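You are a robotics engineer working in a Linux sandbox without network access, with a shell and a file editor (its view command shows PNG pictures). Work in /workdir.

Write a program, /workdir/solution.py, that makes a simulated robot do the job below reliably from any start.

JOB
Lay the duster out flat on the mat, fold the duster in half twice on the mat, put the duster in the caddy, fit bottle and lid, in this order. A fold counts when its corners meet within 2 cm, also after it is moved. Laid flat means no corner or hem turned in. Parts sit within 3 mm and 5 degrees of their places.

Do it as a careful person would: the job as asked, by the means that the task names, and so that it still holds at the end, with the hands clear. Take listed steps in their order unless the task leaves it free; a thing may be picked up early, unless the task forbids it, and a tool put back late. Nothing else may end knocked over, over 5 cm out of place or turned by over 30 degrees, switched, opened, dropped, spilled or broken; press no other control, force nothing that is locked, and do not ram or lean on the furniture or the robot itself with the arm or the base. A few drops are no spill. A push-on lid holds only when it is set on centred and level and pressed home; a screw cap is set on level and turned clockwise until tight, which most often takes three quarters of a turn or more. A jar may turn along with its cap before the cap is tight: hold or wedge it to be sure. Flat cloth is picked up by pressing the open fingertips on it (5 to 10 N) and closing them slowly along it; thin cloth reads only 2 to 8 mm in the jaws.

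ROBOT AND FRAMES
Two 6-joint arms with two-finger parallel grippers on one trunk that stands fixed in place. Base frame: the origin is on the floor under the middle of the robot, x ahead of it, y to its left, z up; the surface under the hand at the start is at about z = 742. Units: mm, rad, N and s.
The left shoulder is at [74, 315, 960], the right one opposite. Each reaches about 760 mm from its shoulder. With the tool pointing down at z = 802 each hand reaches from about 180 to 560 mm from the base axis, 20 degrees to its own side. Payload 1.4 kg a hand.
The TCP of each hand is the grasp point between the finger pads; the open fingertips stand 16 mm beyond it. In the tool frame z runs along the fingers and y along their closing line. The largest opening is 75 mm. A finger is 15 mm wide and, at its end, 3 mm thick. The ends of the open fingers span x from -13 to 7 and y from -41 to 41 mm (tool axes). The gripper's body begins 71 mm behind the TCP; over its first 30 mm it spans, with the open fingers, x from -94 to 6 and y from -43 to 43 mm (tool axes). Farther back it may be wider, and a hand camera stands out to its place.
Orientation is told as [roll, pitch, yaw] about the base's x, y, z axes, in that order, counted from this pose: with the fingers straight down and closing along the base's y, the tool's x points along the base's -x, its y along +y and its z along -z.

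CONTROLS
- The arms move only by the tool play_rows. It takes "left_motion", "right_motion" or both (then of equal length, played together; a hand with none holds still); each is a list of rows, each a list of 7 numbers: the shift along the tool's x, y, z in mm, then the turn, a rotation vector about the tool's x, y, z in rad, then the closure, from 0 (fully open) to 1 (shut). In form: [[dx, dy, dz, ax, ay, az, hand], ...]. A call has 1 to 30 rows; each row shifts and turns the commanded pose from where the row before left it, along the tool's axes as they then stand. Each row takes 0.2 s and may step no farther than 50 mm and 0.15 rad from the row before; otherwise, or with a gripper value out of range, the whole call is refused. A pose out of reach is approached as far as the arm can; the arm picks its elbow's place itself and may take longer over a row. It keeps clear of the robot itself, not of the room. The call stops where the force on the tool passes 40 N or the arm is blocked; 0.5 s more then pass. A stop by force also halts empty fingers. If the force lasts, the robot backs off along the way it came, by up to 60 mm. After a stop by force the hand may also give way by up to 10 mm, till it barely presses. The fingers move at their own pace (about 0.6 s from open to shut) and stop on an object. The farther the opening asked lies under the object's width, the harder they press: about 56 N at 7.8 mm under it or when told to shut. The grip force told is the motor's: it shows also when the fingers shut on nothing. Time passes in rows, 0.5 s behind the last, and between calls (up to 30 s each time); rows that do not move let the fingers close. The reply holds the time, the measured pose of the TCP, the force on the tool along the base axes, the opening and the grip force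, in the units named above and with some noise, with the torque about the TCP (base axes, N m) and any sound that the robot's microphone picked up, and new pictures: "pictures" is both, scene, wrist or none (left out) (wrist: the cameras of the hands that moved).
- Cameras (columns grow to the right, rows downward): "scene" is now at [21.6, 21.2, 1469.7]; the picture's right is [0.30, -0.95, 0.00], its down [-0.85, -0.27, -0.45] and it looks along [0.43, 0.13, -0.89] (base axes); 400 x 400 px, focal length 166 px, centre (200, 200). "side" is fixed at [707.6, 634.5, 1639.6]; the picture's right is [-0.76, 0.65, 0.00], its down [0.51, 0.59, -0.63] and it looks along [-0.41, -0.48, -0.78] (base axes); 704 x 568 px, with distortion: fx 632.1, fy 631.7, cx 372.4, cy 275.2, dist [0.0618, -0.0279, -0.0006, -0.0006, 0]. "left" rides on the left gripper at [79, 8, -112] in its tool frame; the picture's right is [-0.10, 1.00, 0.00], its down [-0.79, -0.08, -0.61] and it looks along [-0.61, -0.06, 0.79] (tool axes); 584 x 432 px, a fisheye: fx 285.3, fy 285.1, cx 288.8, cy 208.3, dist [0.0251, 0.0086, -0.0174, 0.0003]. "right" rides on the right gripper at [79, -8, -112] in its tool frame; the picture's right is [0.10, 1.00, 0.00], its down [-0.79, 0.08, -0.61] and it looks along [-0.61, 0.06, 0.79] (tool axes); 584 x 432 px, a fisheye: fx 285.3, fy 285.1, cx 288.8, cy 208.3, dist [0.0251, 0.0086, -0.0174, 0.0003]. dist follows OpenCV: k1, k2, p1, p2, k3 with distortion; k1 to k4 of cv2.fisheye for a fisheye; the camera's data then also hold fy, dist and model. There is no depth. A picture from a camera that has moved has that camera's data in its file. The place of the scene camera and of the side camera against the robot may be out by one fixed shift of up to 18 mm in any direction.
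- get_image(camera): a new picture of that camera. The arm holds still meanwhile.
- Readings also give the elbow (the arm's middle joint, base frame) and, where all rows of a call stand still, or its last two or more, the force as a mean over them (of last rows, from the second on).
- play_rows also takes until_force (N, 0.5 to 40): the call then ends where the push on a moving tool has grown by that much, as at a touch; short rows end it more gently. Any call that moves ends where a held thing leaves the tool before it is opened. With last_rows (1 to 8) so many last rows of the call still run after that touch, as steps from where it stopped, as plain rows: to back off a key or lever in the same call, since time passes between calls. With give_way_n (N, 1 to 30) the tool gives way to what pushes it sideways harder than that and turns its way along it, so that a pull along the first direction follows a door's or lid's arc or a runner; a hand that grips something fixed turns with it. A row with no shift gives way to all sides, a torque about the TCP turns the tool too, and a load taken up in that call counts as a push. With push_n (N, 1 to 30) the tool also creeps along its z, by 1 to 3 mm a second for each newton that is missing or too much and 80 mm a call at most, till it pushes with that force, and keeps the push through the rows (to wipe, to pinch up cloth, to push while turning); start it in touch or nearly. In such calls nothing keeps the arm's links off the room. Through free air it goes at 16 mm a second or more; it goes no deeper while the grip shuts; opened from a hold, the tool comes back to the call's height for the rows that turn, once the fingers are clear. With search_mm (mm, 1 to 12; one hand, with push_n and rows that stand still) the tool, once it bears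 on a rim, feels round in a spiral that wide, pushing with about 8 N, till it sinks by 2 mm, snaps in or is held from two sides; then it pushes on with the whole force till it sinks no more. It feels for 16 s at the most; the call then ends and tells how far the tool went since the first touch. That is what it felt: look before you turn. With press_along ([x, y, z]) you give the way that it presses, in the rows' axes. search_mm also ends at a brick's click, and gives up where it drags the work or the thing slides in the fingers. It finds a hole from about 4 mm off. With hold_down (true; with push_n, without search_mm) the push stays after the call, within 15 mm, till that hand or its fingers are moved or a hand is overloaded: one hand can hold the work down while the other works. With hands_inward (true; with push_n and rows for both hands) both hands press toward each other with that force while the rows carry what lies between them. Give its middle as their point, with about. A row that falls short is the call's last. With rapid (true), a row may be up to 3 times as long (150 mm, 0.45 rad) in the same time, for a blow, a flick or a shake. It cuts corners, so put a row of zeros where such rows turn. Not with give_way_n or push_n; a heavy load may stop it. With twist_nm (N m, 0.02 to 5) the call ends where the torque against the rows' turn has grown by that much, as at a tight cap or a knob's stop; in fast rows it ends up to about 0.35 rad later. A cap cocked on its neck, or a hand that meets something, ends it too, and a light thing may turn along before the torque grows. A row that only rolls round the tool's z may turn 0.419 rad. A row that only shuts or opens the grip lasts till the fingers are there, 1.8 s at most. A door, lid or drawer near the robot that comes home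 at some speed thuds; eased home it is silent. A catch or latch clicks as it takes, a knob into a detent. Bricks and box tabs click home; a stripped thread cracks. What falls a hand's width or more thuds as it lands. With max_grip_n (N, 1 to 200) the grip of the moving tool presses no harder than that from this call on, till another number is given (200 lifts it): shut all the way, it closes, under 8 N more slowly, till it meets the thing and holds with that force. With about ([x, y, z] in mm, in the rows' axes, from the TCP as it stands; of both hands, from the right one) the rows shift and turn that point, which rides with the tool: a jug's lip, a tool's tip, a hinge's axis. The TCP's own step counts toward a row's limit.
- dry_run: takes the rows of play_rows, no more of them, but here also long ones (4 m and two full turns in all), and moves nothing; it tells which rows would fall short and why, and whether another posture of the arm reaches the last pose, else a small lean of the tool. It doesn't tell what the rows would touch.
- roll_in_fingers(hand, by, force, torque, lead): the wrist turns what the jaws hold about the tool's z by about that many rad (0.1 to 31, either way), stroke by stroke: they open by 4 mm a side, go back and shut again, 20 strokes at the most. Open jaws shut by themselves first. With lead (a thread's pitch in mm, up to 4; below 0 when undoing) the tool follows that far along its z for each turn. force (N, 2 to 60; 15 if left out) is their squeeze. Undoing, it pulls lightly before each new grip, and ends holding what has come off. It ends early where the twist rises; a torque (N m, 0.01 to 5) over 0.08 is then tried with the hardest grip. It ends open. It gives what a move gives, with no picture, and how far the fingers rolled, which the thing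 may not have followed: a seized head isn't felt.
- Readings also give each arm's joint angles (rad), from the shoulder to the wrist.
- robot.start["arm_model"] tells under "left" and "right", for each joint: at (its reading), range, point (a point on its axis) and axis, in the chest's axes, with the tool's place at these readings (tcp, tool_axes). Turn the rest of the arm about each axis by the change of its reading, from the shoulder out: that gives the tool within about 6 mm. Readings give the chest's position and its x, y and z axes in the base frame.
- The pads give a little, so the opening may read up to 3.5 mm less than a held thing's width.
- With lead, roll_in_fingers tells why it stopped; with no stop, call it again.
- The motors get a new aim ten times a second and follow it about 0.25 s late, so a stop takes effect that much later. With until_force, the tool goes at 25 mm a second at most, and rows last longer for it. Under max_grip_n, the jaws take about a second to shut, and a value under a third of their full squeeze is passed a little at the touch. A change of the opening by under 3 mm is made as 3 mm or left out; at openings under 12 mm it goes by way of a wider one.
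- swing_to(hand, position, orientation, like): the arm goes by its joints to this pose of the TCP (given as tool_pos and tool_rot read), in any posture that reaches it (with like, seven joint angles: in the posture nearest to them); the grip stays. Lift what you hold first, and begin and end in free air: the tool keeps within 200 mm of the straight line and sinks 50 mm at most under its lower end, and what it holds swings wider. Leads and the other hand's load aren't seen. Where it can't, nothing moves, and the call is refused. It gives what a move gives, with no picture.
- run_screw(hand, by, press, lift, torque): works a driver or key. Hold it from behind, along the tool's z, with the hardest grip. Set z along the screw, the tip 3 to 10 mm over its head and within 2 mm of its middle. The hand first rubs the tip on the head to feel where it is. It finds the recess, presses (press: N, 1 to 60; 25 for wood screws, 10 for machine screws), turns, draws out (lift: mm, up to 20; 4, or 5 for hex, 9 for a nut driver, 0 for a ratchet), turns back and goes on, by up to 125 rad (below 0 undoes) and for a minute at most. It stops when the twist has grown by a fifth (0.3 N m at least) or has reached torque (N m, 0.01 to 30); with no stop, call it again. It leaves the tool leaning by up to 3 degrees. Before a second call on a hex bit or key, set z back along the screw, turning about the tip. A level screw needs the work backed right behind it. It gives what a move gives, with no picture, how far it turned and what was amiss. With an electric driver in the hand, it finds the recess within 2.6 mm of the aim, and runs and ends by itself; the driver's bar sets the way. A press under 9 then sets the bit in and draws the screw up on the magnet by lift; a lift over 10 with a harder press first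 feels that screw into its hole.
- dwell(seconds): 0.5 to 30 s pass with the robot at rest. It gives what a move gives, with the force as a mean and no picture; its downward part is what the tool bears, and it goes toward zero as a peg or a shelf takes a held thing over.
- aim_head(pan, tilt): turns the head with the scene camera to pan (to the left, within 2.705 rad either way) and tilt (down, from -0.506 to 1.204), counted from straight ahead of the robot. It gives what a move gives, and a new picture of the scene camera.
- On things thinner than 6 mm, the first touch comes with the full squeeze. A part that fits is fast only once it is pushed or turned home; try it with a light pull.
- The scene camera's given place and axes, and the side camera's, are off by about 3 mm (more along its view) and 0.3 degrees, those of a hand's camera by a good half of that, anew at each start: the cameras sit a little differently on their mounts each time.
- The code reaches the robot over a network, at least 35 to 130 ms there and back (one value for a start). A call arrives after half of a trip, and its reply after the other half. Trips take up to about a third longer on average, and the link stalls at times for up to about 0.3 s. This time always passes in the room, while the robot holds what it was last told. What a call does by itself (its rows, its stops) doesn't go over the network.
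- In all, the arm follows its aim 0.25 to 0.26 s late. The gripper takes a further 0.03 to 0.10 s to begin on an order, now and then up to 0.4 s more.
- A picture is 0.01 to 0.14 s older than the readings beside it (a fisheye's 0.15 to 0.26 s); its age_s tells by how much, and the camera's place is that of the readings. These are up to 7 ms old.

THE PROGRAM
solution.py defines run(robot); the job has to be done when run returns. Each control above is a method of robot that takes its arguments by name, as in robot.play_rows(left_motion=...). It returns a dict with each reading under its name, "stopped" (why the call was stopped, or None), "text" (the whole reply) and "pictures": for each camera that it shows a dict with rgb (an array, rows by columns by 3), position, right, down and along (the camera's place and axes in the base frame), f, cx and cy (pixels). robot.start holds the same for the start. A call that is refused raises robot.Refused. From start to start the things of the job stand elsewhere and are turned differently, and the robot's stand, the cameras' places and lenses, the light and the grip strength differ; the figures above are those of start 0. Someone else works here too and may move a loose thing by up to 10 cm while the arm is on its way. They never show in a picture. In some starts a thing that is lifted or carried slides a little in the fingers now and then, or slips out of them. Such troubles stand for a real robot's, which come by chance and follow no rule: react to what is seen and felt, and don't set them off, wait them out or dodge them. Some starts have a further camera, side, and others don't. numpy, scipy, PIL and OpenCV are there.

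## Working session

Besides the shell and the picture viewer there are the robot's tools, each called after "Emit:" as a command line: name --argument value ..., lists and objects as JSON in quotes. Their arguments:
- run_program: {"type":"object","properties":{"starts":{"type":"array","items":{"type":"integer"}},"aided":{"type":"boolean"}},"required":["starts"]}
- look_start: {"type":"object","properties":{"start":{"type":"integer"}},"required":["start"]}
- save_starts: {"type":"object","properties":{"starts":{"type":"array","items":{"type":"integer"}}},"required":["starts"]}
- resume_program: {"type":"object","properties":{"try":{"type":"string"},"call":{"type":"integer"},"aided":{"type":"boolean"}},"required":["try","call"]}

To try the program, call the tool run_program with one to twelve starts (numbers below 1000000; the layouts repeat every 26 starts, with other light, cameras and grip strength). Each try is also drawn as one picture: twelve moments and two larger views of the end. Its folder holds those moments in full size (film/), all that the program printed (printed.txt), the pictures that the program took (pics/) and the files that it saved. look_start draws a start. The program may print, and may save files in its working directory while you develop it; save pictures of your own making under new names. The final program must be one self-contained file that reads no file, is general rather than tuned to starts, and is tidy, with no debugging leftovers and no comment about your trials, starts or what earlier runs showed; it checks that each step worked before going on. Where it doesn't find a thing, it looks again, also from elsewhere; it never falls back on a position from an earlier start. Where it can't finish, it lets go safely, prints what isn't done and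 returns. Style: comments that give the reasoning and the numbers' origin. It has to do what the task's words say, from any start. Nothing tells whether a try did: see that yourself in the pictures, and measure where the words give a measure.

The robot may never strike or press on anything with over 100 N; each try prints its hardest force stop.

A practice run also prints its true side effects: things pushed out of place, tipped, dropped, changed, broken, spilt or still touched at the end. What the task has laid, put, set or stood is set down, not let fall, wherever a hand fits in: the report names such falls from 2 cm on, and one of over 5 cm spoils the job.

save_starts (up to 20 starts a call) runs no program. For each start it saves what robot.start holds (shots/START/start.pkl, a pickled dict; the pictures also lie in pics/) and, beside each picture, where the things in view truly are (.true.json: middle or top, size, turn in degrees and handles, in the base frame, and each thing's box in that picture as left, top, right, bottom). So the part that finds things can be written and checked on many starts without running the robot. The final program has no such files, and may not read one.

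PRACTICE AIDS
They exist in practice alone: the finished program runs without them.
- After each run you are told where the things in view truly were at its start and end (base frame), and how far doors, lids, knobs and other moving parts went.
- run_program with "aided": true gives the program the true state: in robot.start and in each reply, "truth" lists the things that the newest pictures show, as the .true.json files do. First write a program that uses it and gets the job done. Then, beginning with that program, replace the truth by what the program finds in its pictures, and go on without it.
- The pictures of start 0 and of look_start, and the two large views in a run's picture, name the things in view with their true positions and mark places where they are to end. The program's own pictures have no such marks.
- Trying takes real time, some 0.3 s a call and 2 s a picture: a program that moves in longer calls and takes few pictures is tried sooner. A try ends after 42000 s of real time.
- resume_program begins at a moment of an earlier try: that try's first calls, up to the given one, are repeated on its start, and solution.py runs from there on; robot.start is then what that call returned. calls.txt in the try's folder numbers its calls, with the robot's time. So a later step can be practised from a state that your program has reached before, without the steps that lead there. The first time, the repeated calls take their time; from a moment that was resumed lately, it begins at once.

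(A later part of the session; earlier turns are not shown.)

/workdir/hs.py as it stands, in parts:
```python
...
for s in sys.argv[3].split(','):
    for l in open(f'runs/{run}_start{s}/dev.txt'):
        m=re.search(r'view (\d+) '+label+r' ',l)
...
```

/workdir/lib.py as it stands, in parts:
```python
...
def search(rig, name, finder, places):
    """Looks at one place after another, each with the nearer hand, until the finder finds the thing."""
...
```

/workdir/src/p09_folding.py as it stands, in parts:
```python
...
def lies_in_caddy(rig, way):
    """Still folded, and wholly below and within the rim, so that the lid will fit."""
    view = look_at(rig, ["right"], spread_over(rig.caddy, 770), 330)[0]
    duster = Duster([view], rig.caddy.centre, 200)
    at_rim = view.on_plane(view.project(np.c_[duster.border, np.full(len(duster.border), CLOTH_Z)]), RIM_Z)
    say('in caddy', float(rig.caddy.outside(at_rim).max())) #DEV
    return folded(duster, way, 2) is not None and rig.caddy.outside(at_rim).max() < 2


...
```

Emit:
run_program --starts '[38,39,40,41,42,43,44,45,46,47,48,49]' --aided true

```text
start 38: the program ran to its end; ended at 726 s after 313 calls; force stops 0; side effects: lc duster is still touched; picture: runs/014_start38/film.png
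truly, at the start (base frame, mm): duster middle [474.0, 141.0, 763.0], its own corners [[491.0, 145.0, 743.0], [497.0, 56.0, 753.0], [500.0, 198.0, 761.0], [501.0, 248.0, 743.0]], 24% lying open; mat top [480.0, 150.0, 742.0], turned -90.0 degrees; caddy top [440.0, -195.0, 744.0], turned -90.0 degrees; polish bottle middle [736.0, 417.0, 792.0], turned -101.0 degrees; caddy lid middle [421.0, 558.0, 760.0], turned -118.0 degrees; caddy middle [464.0, -195.0, 767.0], turned -90.0 degrees
truly, at the end (base frame, mm): duster middle [279.0, 87.0, 993.0], its own corners [[316.0, -66.0, 1022.0], [310.0, 108.0, 865.0], [288.0, 241.0, 1044.0], [264.0, 30.0, 926.0]], 16% lying open; mat top [480.0, 150.0, 742.0], turned -90.0 degrees; caddy top [440.0, -195.0, 744.0], turned -90.0 degrees; polish bottle middle [736.0, 417.0, 792.0], turned -101.0 degrees; caddy lid middle [421.0, 558.0, 760.0], turned -118.0 degrees; caddy middle [464.0, -195.0, 767.0], turned -90.0 degrees
while handling the duster: the duster is no longer where it was

start 39: the program ran to its end; ended at 720 s after 331 calls; force stops 0; side effects: lc duster is still touched; picture: runs/014_start39/film.png
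truly, at the start (base frame, mm): duster middle [488.0, -54.0, 765.0], its own corners [[495.0, -65.0, 743.0], [535.0, -142.0, 750.0], [484.0, -2.0, 782.0], [506.0, 38.0, 743.0]], 24% lying open; mat top [480.0, 0.0, 742.0], turned -90.0 degrees; caddy top [440.0, -345.0, 744.0], turned -90.0 degrees; polish bottle middle [612.0, 278.0, 792.0], turned 95.0 degrees; caddy lid middle [407.0, 299.0, 761.0], turned -157.0 degrees; caddy middle [464.0, -345.0, 767.0], turned -90.0 degrees
truly, at the end (base frame, mm): duster middle [494.0, 151.0, 1015.0], its own corners [[497.0, 166.0, 967.0], [468.0, 140.0, 1153.0], [472.0, 118.0, 916.0], [499.0, 171.0, 839.0]], 12% lying open; mat top [480.0, 0.0, 742.0], turned -90.0 degrees; caddy top [440.0, -345.0, 744.0], turned -90.0 degrees; polish bottle middle [612.0, 278.0, 792.0], turned 95.0 degrees; caddy lid middle [407.0, 299.0, 761.0], turned -157.0 degrees
while handling the duster: right hand out of reach, approached as far as the arm can

start 40: the program ran to its end; ended at 723 s after 357 calls; force stops 0; side effects: lc duster is still touched; picture: runs/014_start40/film.png
truly, at the start (base frame, mm): duster middle [471.0, 20.0, 762.0], its own corners [[479.0, 15.0, 743.0], [521.0, -73.0, 743.0], [438.0, 68.0, 762.0], [466.0, 119.0, 743.0]], 21% lying open; mat top [430.0, 0.0, 742.0], turned -90.0 degrees; caddy top [390.0, -345.0, 744.0], turned -90.0 degrees; polish bottle middle [546.0, 336.0, 792.0], turned 2.0 degrees; caddy lid middle [388.0, 395.0, 760.0], turned -14.0 degrees; caddy middle [414.0, -345.0, 767.0], turned -90.0 degrees
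truly, at the end (base frame, mm): duster middle [294.0, 11.0, 983.0], its own corners [[363.0, 126.0, 948.0], [273.0, 88.0, 992.0], [323.0, -67.0, 1059.0], [308.0, -34.0, 816.0]], 19% lying open; mat top [430.0, 0.0, 742.0], turned -90.0 degrees; caddy top [390.0, -345.0, 744.0], turned -90.0 degrees; polish bottle middle [546.0, 336.0, 792.0], turned 2.0 degrees; caddy lid middle [388.0, 395.0, 760.0], turned -14.0 degrees; caddy middle [414.0, -345.0, 767.0], turned -90.0 degrees

start 41: the program ran to its end; ended at 721 s after 352 calls; force stops 0; side effects: none; picture: runs/014_start41/film.png
truly, at the start (base frame, mm): duster middle [457.0, 90.0, 766.0], its own corners [[454.0, 79.0, 745.0], [504.0, 23.0, 743.0], [455.0, 166.0, 773.0], [432.0, 176.0, 743.0]], 23% lying open; mat top [480.0, 100.0, 742.0], turned -90.0 degrees; caddy top [440.0, -245.0, 744.0], turned -90.0 degrees; polish bottle middle [472.0, 334.0, 792.0], turned -104.0 degrees; caddy lid middle [461.0, 491.0, 760.0], turned 84.0 degrees; caddy middle [464.0, -245.0, 767.0], turned -90.0 degrees
truly, at the end (base frame, mm): duster middle [472.0, 72.0, 747.0], its own corners [[455.0, 174.0, 743.0], [448.0, 165.0, 743.0], [476.0, 163.0, 743.0], [479.0, 164.0, 752.0]], 27% lying open; mat top [480.0, 100.0, 742.0], turned -90.0 degrees; caddy top [440.0, -245.0, 744.0], turned -90.0 degrees; polish bottle middle [472.0, 334.0, 792.0], turned -104.0 degrees; caddy lid middle [461.0, 491.0, 760.0], turned 84.0 degrees; caddy middle [464.0, -245.0, 767.0], turned -90.0 degrees; leaflet middle [838.0, 50.0, 873.0], turned -81.0 degrees
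while handling the duster: the hand got no hold on the folded duster
while handling the duster: the hand got no hold on the folded duster
while handling the duster: the hand got no hold on the folded duster
while handling the duster: the hand got no hold on the folded duster
while handling the duster: the hand got no hold on the folded duster
while handling the duster: the hand got no hold on the folded duster
while handling the duster: the hand got no hold on the folded duster
while handling the duster: the hand got no hold on the folded duster

start 42: the program ran to its end; ended at 721 s after 338 calls; force stops 0; side effects: lc duster is still touched; picture: runs/014_start42/film.png
truly, at the start (base frame, mm): duster middle [473.0, 5.0, 765.0], its own corners [[478.0, -7.0, 743.0], [527.0, -65.0, 743.0], [468.0, 70.0, 769.0], [521.0, 111.0, 743.0]], 19% lying open; mat top [480.0, 0.0, 742.0], turned -90.0 degrees; caddy top [440.0, -345.0, 744.0], turned -90.0 degrees; polish bottle middle [635.0, 290.0, 792.0], turned 38.0 degrees; caddy lid middle [473.0, 372.0, 760.0], turned 98.0 degrees; caddy middle [464.0, -345.0, 767.0], turned -90.0 degrees
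truly, at the end (base frame, mm): duster middle [290.0, 28.0, 987.0], its own corners [[298.0, -140.0, 1031.0], [251.0, -8.0, 838.0], [303.0, 124.0, 1007.0], [309.0, 99.0, 932.0]], 20% lying open; mat top [480.0, 0.0, 742.0], turned -90.0 degrees; caddy top [440.0, -345.0, 744.0], turned -90.0 degrees; polish bottle middle [635.0, 290.0, 792.0], turned 38.0 degrees; caddy lid middle [473.0, 372.0, 760.0], turned 98.0 degrees; caddy middle [464.0, -345.0, 767.0], turned -90.0 degrees
while handling the duster: right hand out of reach, approached as far as the arm can
while backing off: left hand out of reach, approached as far as the arm can

start 43: the program ran to its end; ended at 721 s after 335 calls; force stops 0; side effects: none; picture: runs/014_start43/film.png
truly, at the start (base frame, mm): duster middle [434.0, 84.0, 768.0], its own corners [[439.0, 86.0, 745.0], [483.0, 11.0, 743.0], [402.0, 122.0, 774.0], [444.0, 184.0, 745.0]], 18% lying open; mat top [480.0, 100.0, 742.0], turned -90.0 degrees; caddy top [440.0, -245.0, 744.0], turned -90.0 degrees; polish bottle middle [624.0, 383.0, 792.0], turned 105.0 degrees; caddy lid middle [438.0, 506.0, 760.0], turned -176.0 degrees; caddy middle [464.0, -245.0, 767.0], turned -90.0 degrees
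truly, at the end (base frame, mm): duster middle [377.0, -12.0, 748.0], its own corners [[477.0, -52.0, 750.0], [464.0, -54.0, 745.0], [463.0, -54.0, 743.0], [448.0, -70.0, 746.0]], 28% lying open; mat top [480.0, 100.0, 742.0], turned -90.0 degrees; polish bottle middle [624.0, 383.0, 792.0], turned 105.0 degrees; caddy lid middle [438.0, 506.0, 760.0], turned -176.0 degrees; caddy middle [464.0, -245.0, 767.0], turned -90.0 degrees
while handling the duster: the hand got no hold on the folded duster
while handling the duster: the hand got no hold on the folded duster
while handling the duster: the hand got no hold on the folded duster
while handling the duster: the hand got no hold on the folded duster

start 44: the program ran to its end; ended at 726 s after 342 calls; force stops 0; side effects: lc duster is still touched; picture: runs/014_start44/film.png
truly, at the start (base frame, mm): duster middle [535.0, -40.0, 763.0], its own corners [[529.0, -44.0, 743.0], [564.0, -137.0, 743.0], [505.0, -8.0, 769.0], [555.0, 39.0, 743.0]], 23% lying open; mat top [480.0, 0.0, 742.0], turned -90.0 degrees; caddy top [440.0, -345.0, 744.0], turned -90.0 degrees; polish bottle middle [536.0, 274.0, 792.0], turned -32.0 degrees; caddy lid middle [487.0, 455.0, 760.0], turned -69.0 degrees; caddy middle [464.0, -345.0, 767.0], turned -90.0 degrees
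truly, at the end (base frame, mm): duster middle [373.0, -23.0, 778.0], its own corners [[429.0, -82.0, 743.0], [442.0, 113.0, 743.0], [377.0, -47.0, 743.0], [343.0, -165.0, 814.0]], 32% lying open; mat top [480.0, 0.0, 742.0], turned -90.0 degrees; caddy top [440.0, -345.0, 744.0], turned -90.0 degrees; polish bottle middle [536.0, 274.0, 792.0], turned -32.0 degrees; caddy lid middle [487.0, 455.0, 760.0], turned -69.0 degrees; caddy middle [464.0, -345.0, 767.0], turned -90.0 degrees

start 45: the program ran to its end; ended at 721 s after 360 calls; force stops 0; side effects: none; picture: runs/014_start45/film.png
truly, at the start (base frame, mm): duster middle [392.0, -75.0, 768.0], its own corners [[390.0, -62.0, 749.0], [429.0, -136.0, 743.0], [384.0, -26.0, 785.0], [393.0, 32.0, 743.0]], 17% lying open; mat top [380.0, -50.0, 742.0], turned -90.0 degrees; caddy top [340.0, -395.0, 744.0], turned -90.0 degrees; polish bottle middle [385.0, 191.0, 792.0], turned -104.0 degrees; caddy lid middle [412.0, 375.0, 760.0], turned 144.0 degrees; caddy middle [364.0, -395.0, 767.0], turned -90.0 degrees
truly, at the end (base frame, mm): duster middle [377.0, -22.0, 747.0], its own corners [[425.0, 67.0, 747.0], [424.0, 62.0, 760.0], [396.0, 72.0, 747.0], [397.0, 70.0, 743.0]], 28% lying open; mat top [380.0, -50.0, 742.0], turned -90.0 degrees; caddy top [340.0, -395.0, 744.0], turned -90.0 degrees; polish bottle middle [385.0, 191.0, 792.0], turned -104.0 degrees; caddy lid middle [412.0, 375.0, 760.0], turned 144.0 degrees; caddy middle [364.0, -395.0, 767.0], turned -90.0 degrees
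while handling the duster: the hand got no hold on the folded duster
while handling the duster: the hand got no hold on the folded duster
while handling the duster: the hand got no hold on the folded duster
while handling the duster: the hand got no hold on the folded duster
while handling the duster: the hand got no hold on the folded duster
while handling the duster: the hand got no hold on the folded duster
while handling the duster: the hand got no hold on the folded duster
while handling the duster: the hand got no hold on the folded duster
while handling the duster: the hand got no hold on the folded duster
while handling the duster: the hand got no hold on the folded duster
while handling the duster: the hand got no hold on the folded duster

start 46: the program ran to its end; ended at 721 s after 345 calls; force stops 0; side effects: none; picture: runs/014_start46/film.png
truly, at the start (base frame, mm): duster middle [479.0, 58.0, 764.0], its own corners [[471.0, 53.0, 743.0], [506.0, -30.0, 746.0], [464.0, 77.0, 759.0], [508.0, 153.0, 743.0]], 23% lying open; mat top [430.0, 100.0, 742.0], turned -90.0 degrees; caddy top [390.0, -245.0, 744.0], turned -90.0 degrees; polish bottle middle [505.0, 457.0, 792.0], turned -162.0 degrees; caddy lid middle [334.0, 409.0, 760.0], turned 177.0 degrees; caddy middle [414.0, -245.0, 767.0], turned -90.0 degrees
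truly, at the end (base frame, mm): duster middle [382.0, -238.0, 752.0], its own corners [[315.0, -172.0, 747.0], [296.0, -210.0, 745.0], [304.0, -185.0, 746.0], [320.0, -156.0, 757.0]], 27% lying open; mat top [430.0, 100.0, 742.0], turned -90.0 degrees; caddy top [390.0, -249.0, 744.0], turned -89.0 degrees; polish bottle middle [375.0, 149.0, 758.0], turned 114.0 degrees; caddy lid middle [334.0, 409.0, 760.0], turned 177.0 degrees; caddy middle [414.0, -249.0, 767.0], turned -89.0 degrees; leaflet middle [777.0, 43.0, 873.0], turned -92.0 degrees
while handling the duster: left hand out of reach, approached as far as the arm can
while backing off: right hand out of reach, approached as far as the arm can
while backing off: right hand out of reach, approached as far as the arm can
while backing off: right hand out of reach, approached as far as the arm can
while backing off: right hand out of reach, approached as far as the arm can
while fitting the bottle: stopped in row 17 (left hand): the held thing left the tool; the commanded pose is now the measured one
while fitting the bottle: the bottle is no longer where it was
while fitting the bottle: the bottle is no longer where it was
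while fitting the bottle: the bottle is no longer where it was
while fitting the bottle: the bottle is no longer where it was
while fitting the bottle: the bottle is no longer where it was
while fitting the bottle: the bottle is no longer where it was

start 47: the program ran to its end; ended at 721 s after 371 calls; force stops 0; side effects: lc lid is still touched; picture: runs/014_start47/film.png
truly, at the start (base frame, mm): duster middle [474.0, 124.0, 765.0], its own corners [[465.0, 121.0, 743.0], [479.0, 39.0, 743.0], [483.0, 162.0, 760.0], [529.0, 197.0, 743.0]], 22% lying open; mat top [430.0, 150.0, 742.0], turned -90.0 degrees; caddy top [390.0, -195.0, 744.0], turned -90.0 degrees; polish bottle middle [611.0, 562.0, 792.0], turned 89.0 degrees; caddy lid middle [383.0, 462.0, 760.0], turned -89.0 degrees; caddy middle [414.0, -195.0, 767.0], turned -90.0 degrees
truly, at the end (base frame, mm): duster middle [384.0, -184.0, 751.0], its own corners [[349.0, -116.0, 768.0], [327.0, -135.0, 745.0], [325.0, -108.0, 766.0], [319.0, -108.0, 772.0]], 25% lying open; mat top [430.0, 150.0, 742.0], turned -90.0 degrees; caddy top [392.0, -201.0, 744.0], turned -89.0 degrees; polish bottle middle [517.0, -200.0, 796.0], turned 7.0 degrees; caddy lid middle [407.0, 53.0, 763.0], turned -180.0 degrees; caddy middle [416.0, -201.0, 767.0], turned -89.0 degrees; leaflet middle [756.0, 218.0, 873.0], turned -91.0 degrees
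while fitting the lid: stopped in row 11 (right hand): the held thing left the tool; the commanded pose is now the measured one

start 48: the program ran to its end; ended at 721 s after 340 calls; force stops 0; side effects: lc duster is still touched; picture: runs/014_start48/film.png
truly, at the start (base frame, mm): duster middle [453.0, -52.0, 763.0], its own corners [[439.0, -59.0, 744.0], [476.0, -139.0, 743.0], [438.0, -12.0, 768.0], [487.0, 41.0, 743.0]], 20% lying open; mat top [430.0, -50.0, 742.0], turned -90.0 degrees; caddy top [390.0, -395.0, 744.0], turned -90.0 degrees; polish bottle middle [705.0, 241.0, 792.0], turned -111.0 degrees; caddy lid middle [374.0, 264.0, 760.0], turned -84.0 degrees; caddy middle [414.0, -395.0, 767.0], turned -90.0 degrees
truly, at the end (base frame, mm): duster middle [381.0, -13.0, 747.0], its own corners [[257.0, 117.0, 743.0], [275.0, -132.0, 754.0], [483.0, -150.0, 753.0], [514.0, 87.0, 743.0]], 80% lying open; mat top [430.0, -50.0, 742.0], turned -90.0 degrees; caddy top [390.0, -395.0, 744.0], turned -90.0 degrees; polish bottle middle [705.0, 241.0, 792.0], turned -111.0 degrees; caddy lid middle [375.0, 265.0, 760.0], turned -84.0 degrees; caddy middle [414.0, -395.0, 767.0], turned -90.0 degrees; leaflet middle [794.0, -100.0, 873.0], turned -87.0 degrees

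start 49: the program ran to its end; ended at 723 s after 361 calls; force stops 0; side effects: none; picture: runs/014_start49/film.png
truly, at the start (base frame, mm): duster middle [452.0, 56.0, 765.0], its own corners [[450.0, 42.0, 743.0], [514.0, -10.0, 743.0], [431.0, 122.0, 765.0], [433.0, 160.0, 743.0]], 22% lying open; mat top [480.0, 50.0, 742.0], turned -90.0 degrees; caddy top [440.0, -295.0, 744.0], turned -90.0 degrees; polish bottle middle [590.0, 370.0, 792.0], turned -10.0 degrees; caddy lid middle [399.0, 453.0, 760.0], turned -177.0 degrees; caddy middle [464.0, -295.0, 767.0], turned -90.0 degrees
truly, at the end (base frame, mm): duster middle [384.0, 19.0, 748.0], its own corners [[458.0, -50.0, 743.0], [465.0, -11.0, 750.0], [452.0, -49.0, 743.0], [443.0, -23.0, 748.0]], 26% lying open; mat top [480.0, 50.0, 742.0], turned -90.0 degrees; caddy top [440.0, -295.0, 744.0], turned -90.0 degrees; polish bottle middle [590.0, 370.0, 792.0], turned -10.0 degrees; caddy lid middle [399.0, 453.0, 760.0], turned -177.0 degrees; caddy middle [464.0, -295.0, 767.0], turned -90.0 degrees
while handling the duster: left hand out of reach, approached as far as the arm can
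while backing off: right hand out of reach, approached as far as the arm can
while backing off: right hand out of reach, approached as far as the arm can
while backing off: left hand out of reach, approached as far as the arm can
while backing off: stopped in row 1 (left hand): the arm was blocked (forearm on the other arm); the commanded pose is now the measured one
while handling the duster: the hand got no hold on the folded duster
while handling the duster: the hand got no hold on the folded duster
while handling the duster: the hand got no hold on the folded duster
while handling the duster: the hand got no hold on the folded duster
```

```bash
cd /workdir; cat > sm.py <<'E'
import sys,re,glob
# sm.py run : one line per start with the history
for d in sorted(glob.glob(f'runs/{sys.argv[1]}_start*'),key=lambda d:int(d.split('start')[1])):
    out=[]; op=''
    for l in open(d+'/dev.txt'):
        t=re.match(r'\[\d+ (\d+)s\]',l); t=t[1] if t else ''
        if 'VARIANT' in l: out.append(re.sub(r"[' {}]","",l.split('VARIANT')[1].strip())+'\n   ')
        elif 'IRON' in l: op+='i' if 'cost inf' not in l else 'x'
        elif 'lay way' in l: op+='L+' if 'way 1' in l else 'L-'
        elif ' second ' in l: op+='d'
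        elif 'ROUND' in l:
            m=re.search(r'spread (\S+)(?: true (\S+))?',l); out.append(op+(m[2] or m[1]).replace('0.','.')); op=''
        elif 'FOLD' in l:
            m=re.search(r'gaps \[(.*?)\]',l); g=[float(x) for x in m[1].split()] if m else []
            z=re.search(r'size \[(.*?)\]',l)[1].split()
            s='F[%s]%s'%('x'.join('%.0f'%float(x) for x in z),'/'.join('%.0f'%x for x in (sorted(g)[:2] if g and max(g)>200 else [max(g)] if g else [])))
            if not out[-1].startswith(op+s[:4]) or op!='!': out.append(op+s+'@'+t)
            op=''
        elif 'FAILED' in l: op+='!'
        elif 'in caddy' in l: op+='C'
        elif 'DONE' in l: out.append(l.split('] ')[1].strip()+'@'+t)
    print(d.split('start')[1],' '.join(out))
E
python3 sm.py 014
```

```text
38 2shake:1,swing:0.0,carry:0,recoil:1.3,iron:3.5,drag:0
    .24 dL+.33 L+.45 L-.48 dL+.36 dL+.41 dL+.47 !.47 dL+.33
39 3shake:1,swing:0.5,carry:1,recoil:0,iron:3.5,drag:1
    .24 dL+.30 dL+.51 L-.93 i.94 i.98 xi.99 L+.90 i.94 i.97 xi.99 dL+.49 dL+.42 d!.21
40 4shake:0,swing:0.5,carry:0,recoil:0.8,iron:3.5,drag:1
    .21 dL+.28 L+.39 dL+.56 dL+.75 L-.89 i.94 i.97 i.99 F[144x286]2/7@496 F[159x140]50@576 CF[164x140]60@614 .28
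41 5shake:0,swing:0.5,carry:1,recoil:1.3,iron:3.5,drag:0
    .23 dL+.62 L-.81 i.89 i.99 i1.00 xL-.85 i.91 i.99 F[146x296]6/15@374 F[153x146]32@435 !F[152x147]31@468
42 6shake:1,swing:0.0,carry:0,recoil:0,iron:5,drag:1
    .19 dL+.45 dL-.68 L+.94 i.92 i.98 i!!.98 L-.89 i.89 i.98 xxL-.93 i.96 F[146x300]21/34@541 F[167x141]52@604 dL+.52
43 7shake:1,swing:0.0,carry:1,recoil:0.8,iron:5,drag:0
    .18 dL+.51 L-.72 L+.69 L-.75 i.82 i.83 i.86 xL+.95 i1.00 i1.00 F[146x296]4/5@507 F[156x149]38@569 !F[154x150]35@604
44 8shake:0,swing:0.0,carry:0,recoil:1.3,iron:5,drag:0
    .23 dL+.59 dL+.67 L-.80 i.87 xi.93 L+.83 i.98 i.99 F[140x296]9/9@432 F[174x133]60@490 dL+.39 dL+.37
45 9shake:0,swing:0.5,carry:1,recoil:0,iron:5,drag:1
    .17 dL+.59 L-.96 i.98 i.99 F[143x298]5/8@255 F[155x144]34@314 !F[156x144]33@350
46 10shake:1,swing:0.5,carry:0,recoil:0.8,iron:5,drag:0
    .23 dL+.60 L-.86 i.90 i.97 i!!!!!.97 i.99 L+.95 i.97 i.97 L-1.00 i1.00 F[146x297]2/6@484 F[153x149]37@542 CF[154x151]60@580 DONE duster@580
47 11shake:1,swing:0.5,carry:1,recoil:1.3,iron:5,drag:1
    .22 dL+.52 L-.84 i.89 i.98 i.98 xL-.90 i.99 i1.00 F[139x297]3/7@379 F[146x144]50@456 CF[161x145]40@493 DONE duster@493 DONE bottle@578
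48 0shake:0,swing:0.0,carry:0,recoil:0,iron:3.5,drag:0
    .20 dL+.53 dL+.56 dL+.49 dL+.43 dL+.45 L+.55 L-.44 dL+.56 L-.78 i.81
49 1shake:0,swing:0.0,carry:1,recoil:0.8,iron:3.5,drag:1
    .22 dL+.54 L-.74 L+.84 i.89 i.99 i!!!!!.99 i.98 L-.90 i.93 i.98 xi.99 L-.95 i.98 F[146x297]9/12@541 F[151x146]41@598 !F[151x146]41@630
```

```bash
cd /workdir && ls && wc -l src/* && cat e9.py
```

```text
build.sh
caldata.pkl
cz.py
e1.py
e2.py
e3.py
e4.py
e5.py
e6.py
e7.py
e8.py
e9.py
ed.py
hs.py
hv.py
kin.py
ld.py
lib.py
mock.py
mont.py
mot0.py
old
pics
runs
rv.py
shots
show_truth.py
sm.py
solution.py
src
start0
t1.py
t10.py
t11.py
t12.py
t13.py
t14.py
t15.py
t16.py
t17.py
t18.py
t19.py
t2.py
t20.py
t21.py
t22.py
t23.py
t24.py
t25.py
t26.py
t27.py
t28.py
t29.py
t3.py
t30.py
t31.py
t32.py
t33.py
t34.py
t35.py
t36.py
t4.py
t5.py
t6.py
t7.py
t8.py
t9.py
v
vis.py
vw.py
vw2.py
    90 src/dev.py
   262 src/p01_geometry.py
   187 src/p02_camera.py
   431 src/p03_arm.py
   125 src/p04_looking.py
   204 src/p05_parts_sight.py
   166 src/p06_cloth_sight.py
   248 src/p07_pinching.py
   363 src/p08_opening.py
   256 src/p09_folding.py
   404 src/p10_parts_work.py
    10 src/p11_main.py
  2746 total
def run(robot):
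    robot=Spy(robot); rig=Rig(robot); DEV['limit']=720; i=DEV['var']%12
    DEV['shake']=(i//2)%2; DEV['swing']=0.5*((i//3)%2); DEV['carry']=i%2; DEV['recoil']=[0,0.8,1.3][i%3]
    DEV['iron']=[3.5,5][i//6]; DEV['drag']=(i//4+i)%2; DEV['excess']=20; DEV['stray']=20
    DEV['tents']=[(70,30,4,56),(85,30,4,64)]
    DEV['anyway']=lambda d: DEV['t']>480 and d.spread>.92
    say('VARIANT',i,{k:DEV[k] for k in ('shake','swing','carry','recoil','iron','drag')})
    try:
        try:
            calibrate(rig); DEV['rig']=rig; take_stock(rig)
            stow_duster(rig); say('DONE duster'); save_state(rig,'stowed%d'%DEV['calls'])
            for part in (Bottle,Lid): fit_part(rig,part); say('DONE',part.name)
            park(rig,SIDE)
        except Failed as e: say('FAILED all',e); retreat(rig)
    except TimeUp: say('TIME UP')
```

```bash
cd /workdir && python3 sm.py 014 && cat src/p09_folding*
```

```text
38 2shake:1,swing:0.0,carry:0,recoil:1.3,iron:3.5,drag:0
    .24 dL+.33 L+.45 L-.48 dL+.36 dL+.41 dL+.47 !.47 dL+.33
39 3shake:1,swing:0.5,carry:1,recoil:0,iron:3.5,drag:1
    .24 dL+.30 dL+.51 L-.93 i.94 i.98 xi.99 L+.90 i.94 i.97 xi.99 dL+.49 dL+.42 d!.21
40 4shake:0,swing:0.5,carry:0,recoil:0.8,iron:3.5,drag:1
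    .21 dL+.28 L+.39 dL+.56 dL+.75 L-.89 i.94 i.97 i.99 F[144x286]2/7@496 F[159x140]50@576 CF[164x140]60@614 .28
41 5shake:0,swing:0.5,carry:1,recoil:1.3,iron:3.5,drag:0
    .23 dL+.62 L-.81 i.89 i.99 i1.00 xL-.85 i.91 i.99 F[146x296]6/15@374 F[153x146]32@435 !F[152x147]31@468
42 6shake:1,swing:0.0,carry:0,recoil:0,iron:5,drag:1
    .19 dL+.45 dL-.68 L+.94 i.92 i.98 i!!.98 L-.89 i.89 i.98 xxL-.93 i.96 F[146x300]21/34@541 F[167x141]52@604 dL+.52
43 7shake:1,swing:0.0,carry:1,recoil:0.8,iron:5,drag:0
    .18 dL+.51 L-.72 L+.69 L-.75 i.82 i.83 i.86 xL+.95 i1.00 i1.00 F[146x296]4/5@507 F[156x149]38@569 !F[154x150]35@604
44 8shake:0,swing:0.0,carry:0,recoil:1.3,iron:5,drag:0
    .23 dL+.59 dL+.67 L-.80 i.87 xi.93 L+.83 i.98 i.99 F[140x296]9/9@432 F[174x133]60@490 dL+.39 dL+.37
45 9shake:0,swing:0.5,carry:1,recoil:0,iron:5,drag:1
    .17 dL+.59 L-.96 i.98 i.99 F[143x298]5/8@255 F[155x144]34@314 !F[156x144]33@350
46 10shake:1,swing:0.5,carry:0,recoil:0.8,iron:5,drag:0
    .23 dL+.60 L-.86 i.90 i.97 i!!!!!.97 i.99 L+.95 i.97 i.97 L-1.00 i1.00 F[146x297]2/6@484 F[153x149]37@542 CF[154x151]60@580 DONE duster@580
47 11shake:1,swing:0.5,carry:1,recoil:1.3,iron:5,drag:1
    .22 dL+.52 L-.84 i.89 i.98 i.98 xL-.90 i.99 i1.00 F[139x297]3/7@379 F[146x144]50@456 CF[161x145]40@493 DONE duster@493 DONE bottle@578
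48 0shake:0,swing:0.0,carry:0,recoil:0,iron:3.5,drag:0
    .20 dL+.53 dL+.56 dL+.49 dL+.43 dL+.45 L+.55 L-.44 dL+.56 L-.78 i.81
49 1shake:0,swing:0.0,carry:1,recoil:0.8,iron:3.5,drag:1
    .22 dL+.54 L-.74 L+.84 i.89 i.99 i!!!!!.99 i.98 L-.90 i.93 i.98 xi.99 L-.95 i.98 F[146x297]9/12@541 F[151x146]41@598 !F[151x146]41@630


# ----------------------------------------------------------------------------
# Folding the duster and putting it away
#
# A fold is draped: the duster is pinched on its middle line and lifted, so
# that its halves hang against each other, and is then laid down trailing.
# ----------------------------------------------------------------------------

FOLD_BITE = 44.0
NEAR_PITCH = 0.6    # hands that face each other like this come within 80 mm
HANG = DUSTER / 2 - FOLD_BITE / 2       # what hangs below the jaws


class Drape(TwoHands):
    """The way in which both hands lift the duster by a fold and lay it down around `centre`.

    It is drawn toward the heading `slant` if `side` is 1, and the other way if it is -1."""

    def __init__(self, rig, stances, centre, slant, side):
        super().__init__(stances)
        self.rig, self.centre, self.slant, self.side = rig, centre, slant, side
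        self.twist, self.way, across = wrap(slant + np.pi / 2 - self.line), side * along(slant), along(slant + np.pi / 2)
        self.end = centre + (HANG - DUSTER / 4) * self.way
        # The run is as long as the room allows; what it has beyond HANG drags the hems straight.
        for self.run in range(240, 150, -10):
            self.start = self.end - self.run * self.way
            hems = self.start + np.outer((1, -1), across) * (self.width / 2 + 20)
            if rig.floor.outside(hems).max() < 20 and hems[:, 0].min() > 235:
                break

    def held(self, middle, height, share=1.0, swing=0.0):
        return {hand: Stance(s.tips, s.yaw, self.stances[hand].pitch, self.stances[hand].roll).swung(-swing * self.way).eased(hand)
                for hand, s in self.over(middle, height, share * self.twist, self.width + 2).items()}

    def lifting(self):
        return [(self.held(self.middle, height, 0), 16) for height in (90, HANG + 40)]

    def laying(self):
        swing = DEV['swing']
        return [(self.held(self.middle + share * (self.start - self.middle), HANG + 30, share), 24) for share in (0.33, 0.67, 1)] + \
            [(self.held(self.start + 70 * self.way, HANG - 20), 20), (self.held(self.end - 35 * self.way, 26, 1, swing), 20),
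             (self.held(self.end, 13, 1, swing), 12)]

    def cost(self):
        """Of turning the hands against the cloth, leaning them, coming near things, and a short run."""
        cost = (240 - self.run) / 100
        for stances in (self.held(self.start, HANG + 30), self.held(self.end + 30 * self.way, 13)):
            leans = [stance.lean(hand) for hand, stance in stances.items()]
            if None in leans or min(body_gap(hand, inverse(hand, *s.leant(hand, lean))[0])
                                    for (hand, s), lean in zip(stances.items(), leans)) < 0:
                return np.inf
            cost += sum(leans) + max(-self.rig.stance_gap(stances), 0) / 10
            cost += sum(abs(wrap(s.yaw - self.stances[hand].yaw - self.twist)) for hand, s in stances.items())
        return cost

    def perform(self):
        rig = self.rig
        say('drape', self.centre, 'twist', self.twist, 'way', self.way * 100, 'run', self.run, 'width', self.width, 'cost', float(self.cost())) #DEV
        rig.line(*self.lifting(), still=2)
        dev_look(rig, [], 'draped') #DEV
        if len(holding(rig)) < 2:
            raise Failed("the duster slipped out of the jaws")
        rig.line(*self.laying(), still=1)
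        rig.settle(SIDE, tries=1)
        dev_look(rig, SIDE, 'laid') #DEV
        # The ridge that was in the jaws still stands; the rear finger tips it over forward.
        rig.grip(dict.fromkeys(SIDE, 26), still=1)
        rig.line((rig.shifted(SIDE, at(42 * self.way, 0)), 10), (rig.shifted(SIDE, at(46 * self.way, 90)), 30))
        for arm in rig.arms.values():
            arm.grip = None


def folded(duster, way, folds):
    """The rectangle of a duster with so many neat folds, its first axis toward the last one; else None.

    The layers can't be told apart from above, but where two corners miss each other, the outline
    is longer by half as much, or no rectangle."""
    box = duster.rectangle(way)
    stray = box.outside(duster.border)
    excess = 2 * box.half - ((143, 293), (143, 143))[folds - 1]
    dev_fold(DEV['rig'], duster, box, stray) #DEV
    if not duster.unseen and excess.min() > -12 and excess.max() < DEV['excess'] and np.abs(stray).max() < DEV['stray']:
        return box
    return None


def facing_grip(rig, hand, spot, inset, bite):
    """A grip across an edge of the strip, from outside and with the hand leaning outward; None if out of reach."""
    found = stances_at(rig, hand, at(spot.tip[:2] - inset * spot.out, MAT_Z), [heading(-spot.out)], [NEAR_PITCH])
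    return Grip(spot, found[0][1], bite, np.zeros(2), found[0][0]) if found and found[0][0] < 1.2 else None


def strip_edges(strip):
    """For each hand the middle of the strip's long edge on its side, and which hand has the closed one."""
    closed = "left" if strip.axes[0][1] > 0 else "right"
    return {hand: Spot(strip.place((side * strip.half[0], 0)), side * strip.axes[0], raised=True)
            for hand, side in ((closed, 1), (OTHER[closed], -1))}, closed


def second_drape(rig, stances):
    """It ends with the fold toward the caddy."""
    slant = TwoHands(stances).line - np.pi / 2
    drapes = [Drape(rig, stances, rig.floor.nearest(wish, 125), slant, -np.sign(np.sin(slant)))
              for wish in product((370, 400, 430, 460), (-30, 10, 50))]
    return min(drapes, key=Drape.cost)


def strip_cost(rig, strip):
    """How hard the second fold is to get at, even if the strip comes to lie a little off."""
    grips = [facing_grip(rig, hand, spot, 15, FOLD_BITE) for shift in ((0, 0), (15, 15), (15, -15))
             for hand, spot in strip_edges(Square(strip.centre + shift, strip.yaw, strip.half))[0].items()]
    return sum(4 if grip is None else grip.cost - 0.8 * NEAR_PITCH for grip in grips)


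def plan_first_fold(rig, box):
    """Grips on the middles of the side hems, and the drape from there.

    The strip is laid down aslant: only so can both hands get at its middle line for the second fold."""
    choices, best = {}, (np.inf, None, None)
    for hand, side in SIDE.items():
        spot = Spot(box.place((0, side * box.half[1])), side * box.axes[1])
        grips = grips_at(rig, hand, spot, -15 * spot.out, box.axes[0], FOLD_BITE)
        choices[hand] = [next(g for g in grips if np.sign(g.stance.yaw) == way) for way in {np.sign(g.stance.yaw) for g in grips}]
    for slant in (-0.85, -1.0, -1.15, 0.85, 1.0, 1.15):
        extent = DUSTER / 2 * np.abs([np.sin(slant), np.cos(slant)]) + DUSTER / 4 * np.abs([np.cos(slant), np.sin(slant)])
        for wish in ((390, 0), (390, rig.floor.centre[1]), (430, 0)):
            centre = rig.floor.nearest(wish, extent + 12)
            later = strip_cost(rig, Square(centre, rig.floor.yaw + slant, (DUSTER / 4, DUSTER / 2))) + 0.3 * (slant > 0)
            for left, right, side in product(choices["left"], choices["right"], (-1, 1)):
                cost = later + left.cost + right.cost + 0.1 * side
                if cost < best[0]:
                    drape = Drape(rig, {"left": left.stance, "right": right.stance}, centre, rig.floor.yaw + slant, side)
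                    best = min(best, (cost + drape.cost(), {"left": left, "right": right}, drape), key=lambda b: b[0])
    if best[1] is None:
        raise Failed("the duster's hems are out of reach")
    return best[1:]


def fold_once(rig, duster):
    """Both hands fold the flat duster by the middles of its side hems."""
    grips, plan = plan_first_fold(rig, duster.rectangle(rig.floor.axes[0]))
    if len(pinch(rig, grips)) < 2:
        raise Failed("the hands got no hold on the duster's hems")
    return Drape(rig, {hand: arm.stance for hand, arm in rig.arms.items()}, plan.centre, plan.slant, plan.side)


def fold_again(rig, strip):
    """Folds the strip across its middle.

    A pinch takes only the top layer, except at the closed edge. So one hand lifts the strip
    there, which raises a ridge in both layers, and the other takes that near the open edge."""
    edges, first = strip_edges(strip)
    second = OTHER[first]
    grip = facing_grip(rig, first, edges[first], 8, FOLD_BITE)
    if grip is None:
        raise Failed("the folded duster is out of reach")
    park(rig, [second])
    if not pinch(rig, {first: grip}, lift=12):
        raise Failed("the hand got no hold on the folded duster")
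    base, out = rig.arms[first].stance.raised_to(MAT_Z + 3), edges[second].out
    for height, inset, force, bite in DEV['tents']:
        shortening = 139 - np.sqrt(139**2 - height**2)
        rig.line(({first: base.moved(at(0.6 * shortening * out, height))}, 12), still=1)
        dev_look(rig, [first], 'tent') #DEV
        spot = Spot(edges[second].tip[:2] - 0.4 * shortening * out, out, raised=True)
        grip = facing_grip(rig, second, spot, inset * (1 - shortening / 139), bite)
        if grip is None:
            raise Failed("the folded duster is out of reach")
        say('TENT', height, inset, force, bite, 'gap', grips_gap(rig, {second: grip})) #DEV
        if pinch(rig, {second: grip}, force, lift=25):
            dev_look(rig, [second], 'tent') #DEV
            if rig.arms[second].width > 2.8:
                return second_drape(rig, {hand: arm.stance for hand, arm in rig.arms.items()})
            rig.line((rig.shifted([second], -22 * UP), 12))
            let_go(rig, [second], 0)
    raise Failed("the hand got no hold on both layers")


def put_away(rig, packet):
    """Takes the folded duster by its last fold and trails it over the caddy's rim, which keeps its layers together."""
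    park(rig, ["left"])
    locate_caddy(rig)
    hand, caddy = "right", rig.caddy
    spot = Spot(packet.place((packet.half[0], 0)), packet.axes[0], raised=True)
    way = min([*caddy.axes, *-caddy.axes], key=lambda axis: axis[1])
    twist = wrap(heading(way) - heading(spot.out))
    choices = grips_at(rig, hand, spot, -10 * spot.out, left_of(spot.out), FOLD_BITE)
    if DEV['carry'] == 1: choices = grips_at(rig, hand, spot, -6 * spot.out, -spot.out, 40, drawn=True, layers=4) #DEV
    grip = min(choices, key=lambda g: g.cost + 2 * max(abs(wrap(g.stance.yaw + twist)) - 1.6, 0), default=None)
    if grip is None or not pinch(rig, {hand: grip}, lift=20):
        raise Failed("the hand got no hold on the folded duster")
    stance, high = rig.arms[hand].stance, 830
    dev_look(rig, [hand], 'tent') #DEV

    def over(past, z):
        place = caddy.centre + (past - RIM_HALF) * way
        return {hand: Stance(at(place, z), wrist_yaw(hand, place, stance.yaw + twist))}

    rig.line((over(-110, (785 + high) / 2), 16), (over(-45, high), 16), still=1)
    dev_look(rig, [], 'carried') #DEV
    if hand not in holding(rig):
        raise Failed("the duster slipped out of the jaws")
    rig.line((over(50, high), 16), still=1)
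    dev_look(rig, [], 'carried') #DEV
    rig.line((over(115, 800), 14), (over(150, 762), 10), still=1)
    dev_look(rig, [hand], 'inside') #DEV
    rig.grip({hand: 30}, still=2)
    rig.arms[hand].grip = None
    rig.line((over(150, 785), 8), (over(150, 870), 20))
    return way


def lies_in_caddy(rig, way):
    """Still folded, and wholly below and within the rim, so that the lid will fit."""
    view = look_at(rig, ["right"], spread_over(rig.caddy, 770), 330)[0]
    duster = Duster([view], rig.caddy.centre, 200)
    at_rim = view.on_plane(view.project(np.c_[duster.border, np.full(len(duster.border), CLOTH_Z)]), RIM_Z)
    say('in caddy', float(rig.caddy.outside(at_rim).max())) #DEV
    return folded(duster, way, 2) is not None and rig.caddy.outside(at_rim).max() < 2


def stow_duster(rig):
    """Opens, folds and stows the duster. Each step starts from a new look, and a fold that is not neat is undone."""
    opener, work = Opener(rig), work_square(rig)
    drape, folds, strayed = None, 0, False
    for _ in range(70):
        try:
            square = Square(drape.centre, 0, (175, 105)[folds - 1]) if folds else Square(work.centre, work.yaw, work.half + 30)
            duster = None if strayed else survey(rig, SIDE, square, 360 if folds else 420)
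            if duster is None or rig.mat.outside(duster.centre) > 0:
                folds, strayed = 0, False
                fetch(rig)
                continue
            box = folds and folded(duster, drape.way, folds)
            if not folds: dev_round(rig, duster) #DEV
            if not box:
                folds = 0
            if folds == 2:
                way = put_away(rig, box)
                if lies_in_caddy(rig, way):
                    return
                strayed = True
            elif folds == 1 or lies_flat(duster, rig.mat) or DEV['anyway'](duster):
                save_state(rig, '%d_%d' % (folds, DEV['calls'])) #DEV
                drape = fold_again(rig, box) if folds else fold_once(rig, duster)
                drape.perform()
                folds, opener = folds + 1, Opener(rig)
                opener.pinched = [arm.tips() for arm in rig.arms.values()]
            else:
                opener.step(duster)
        except Failed as failure:
            print("while handling the duster:", failure)
            say('FAILED', failure) #DEV
            retreat(rig)
    raise Failed("the duster is not folded and in the caddy")
```

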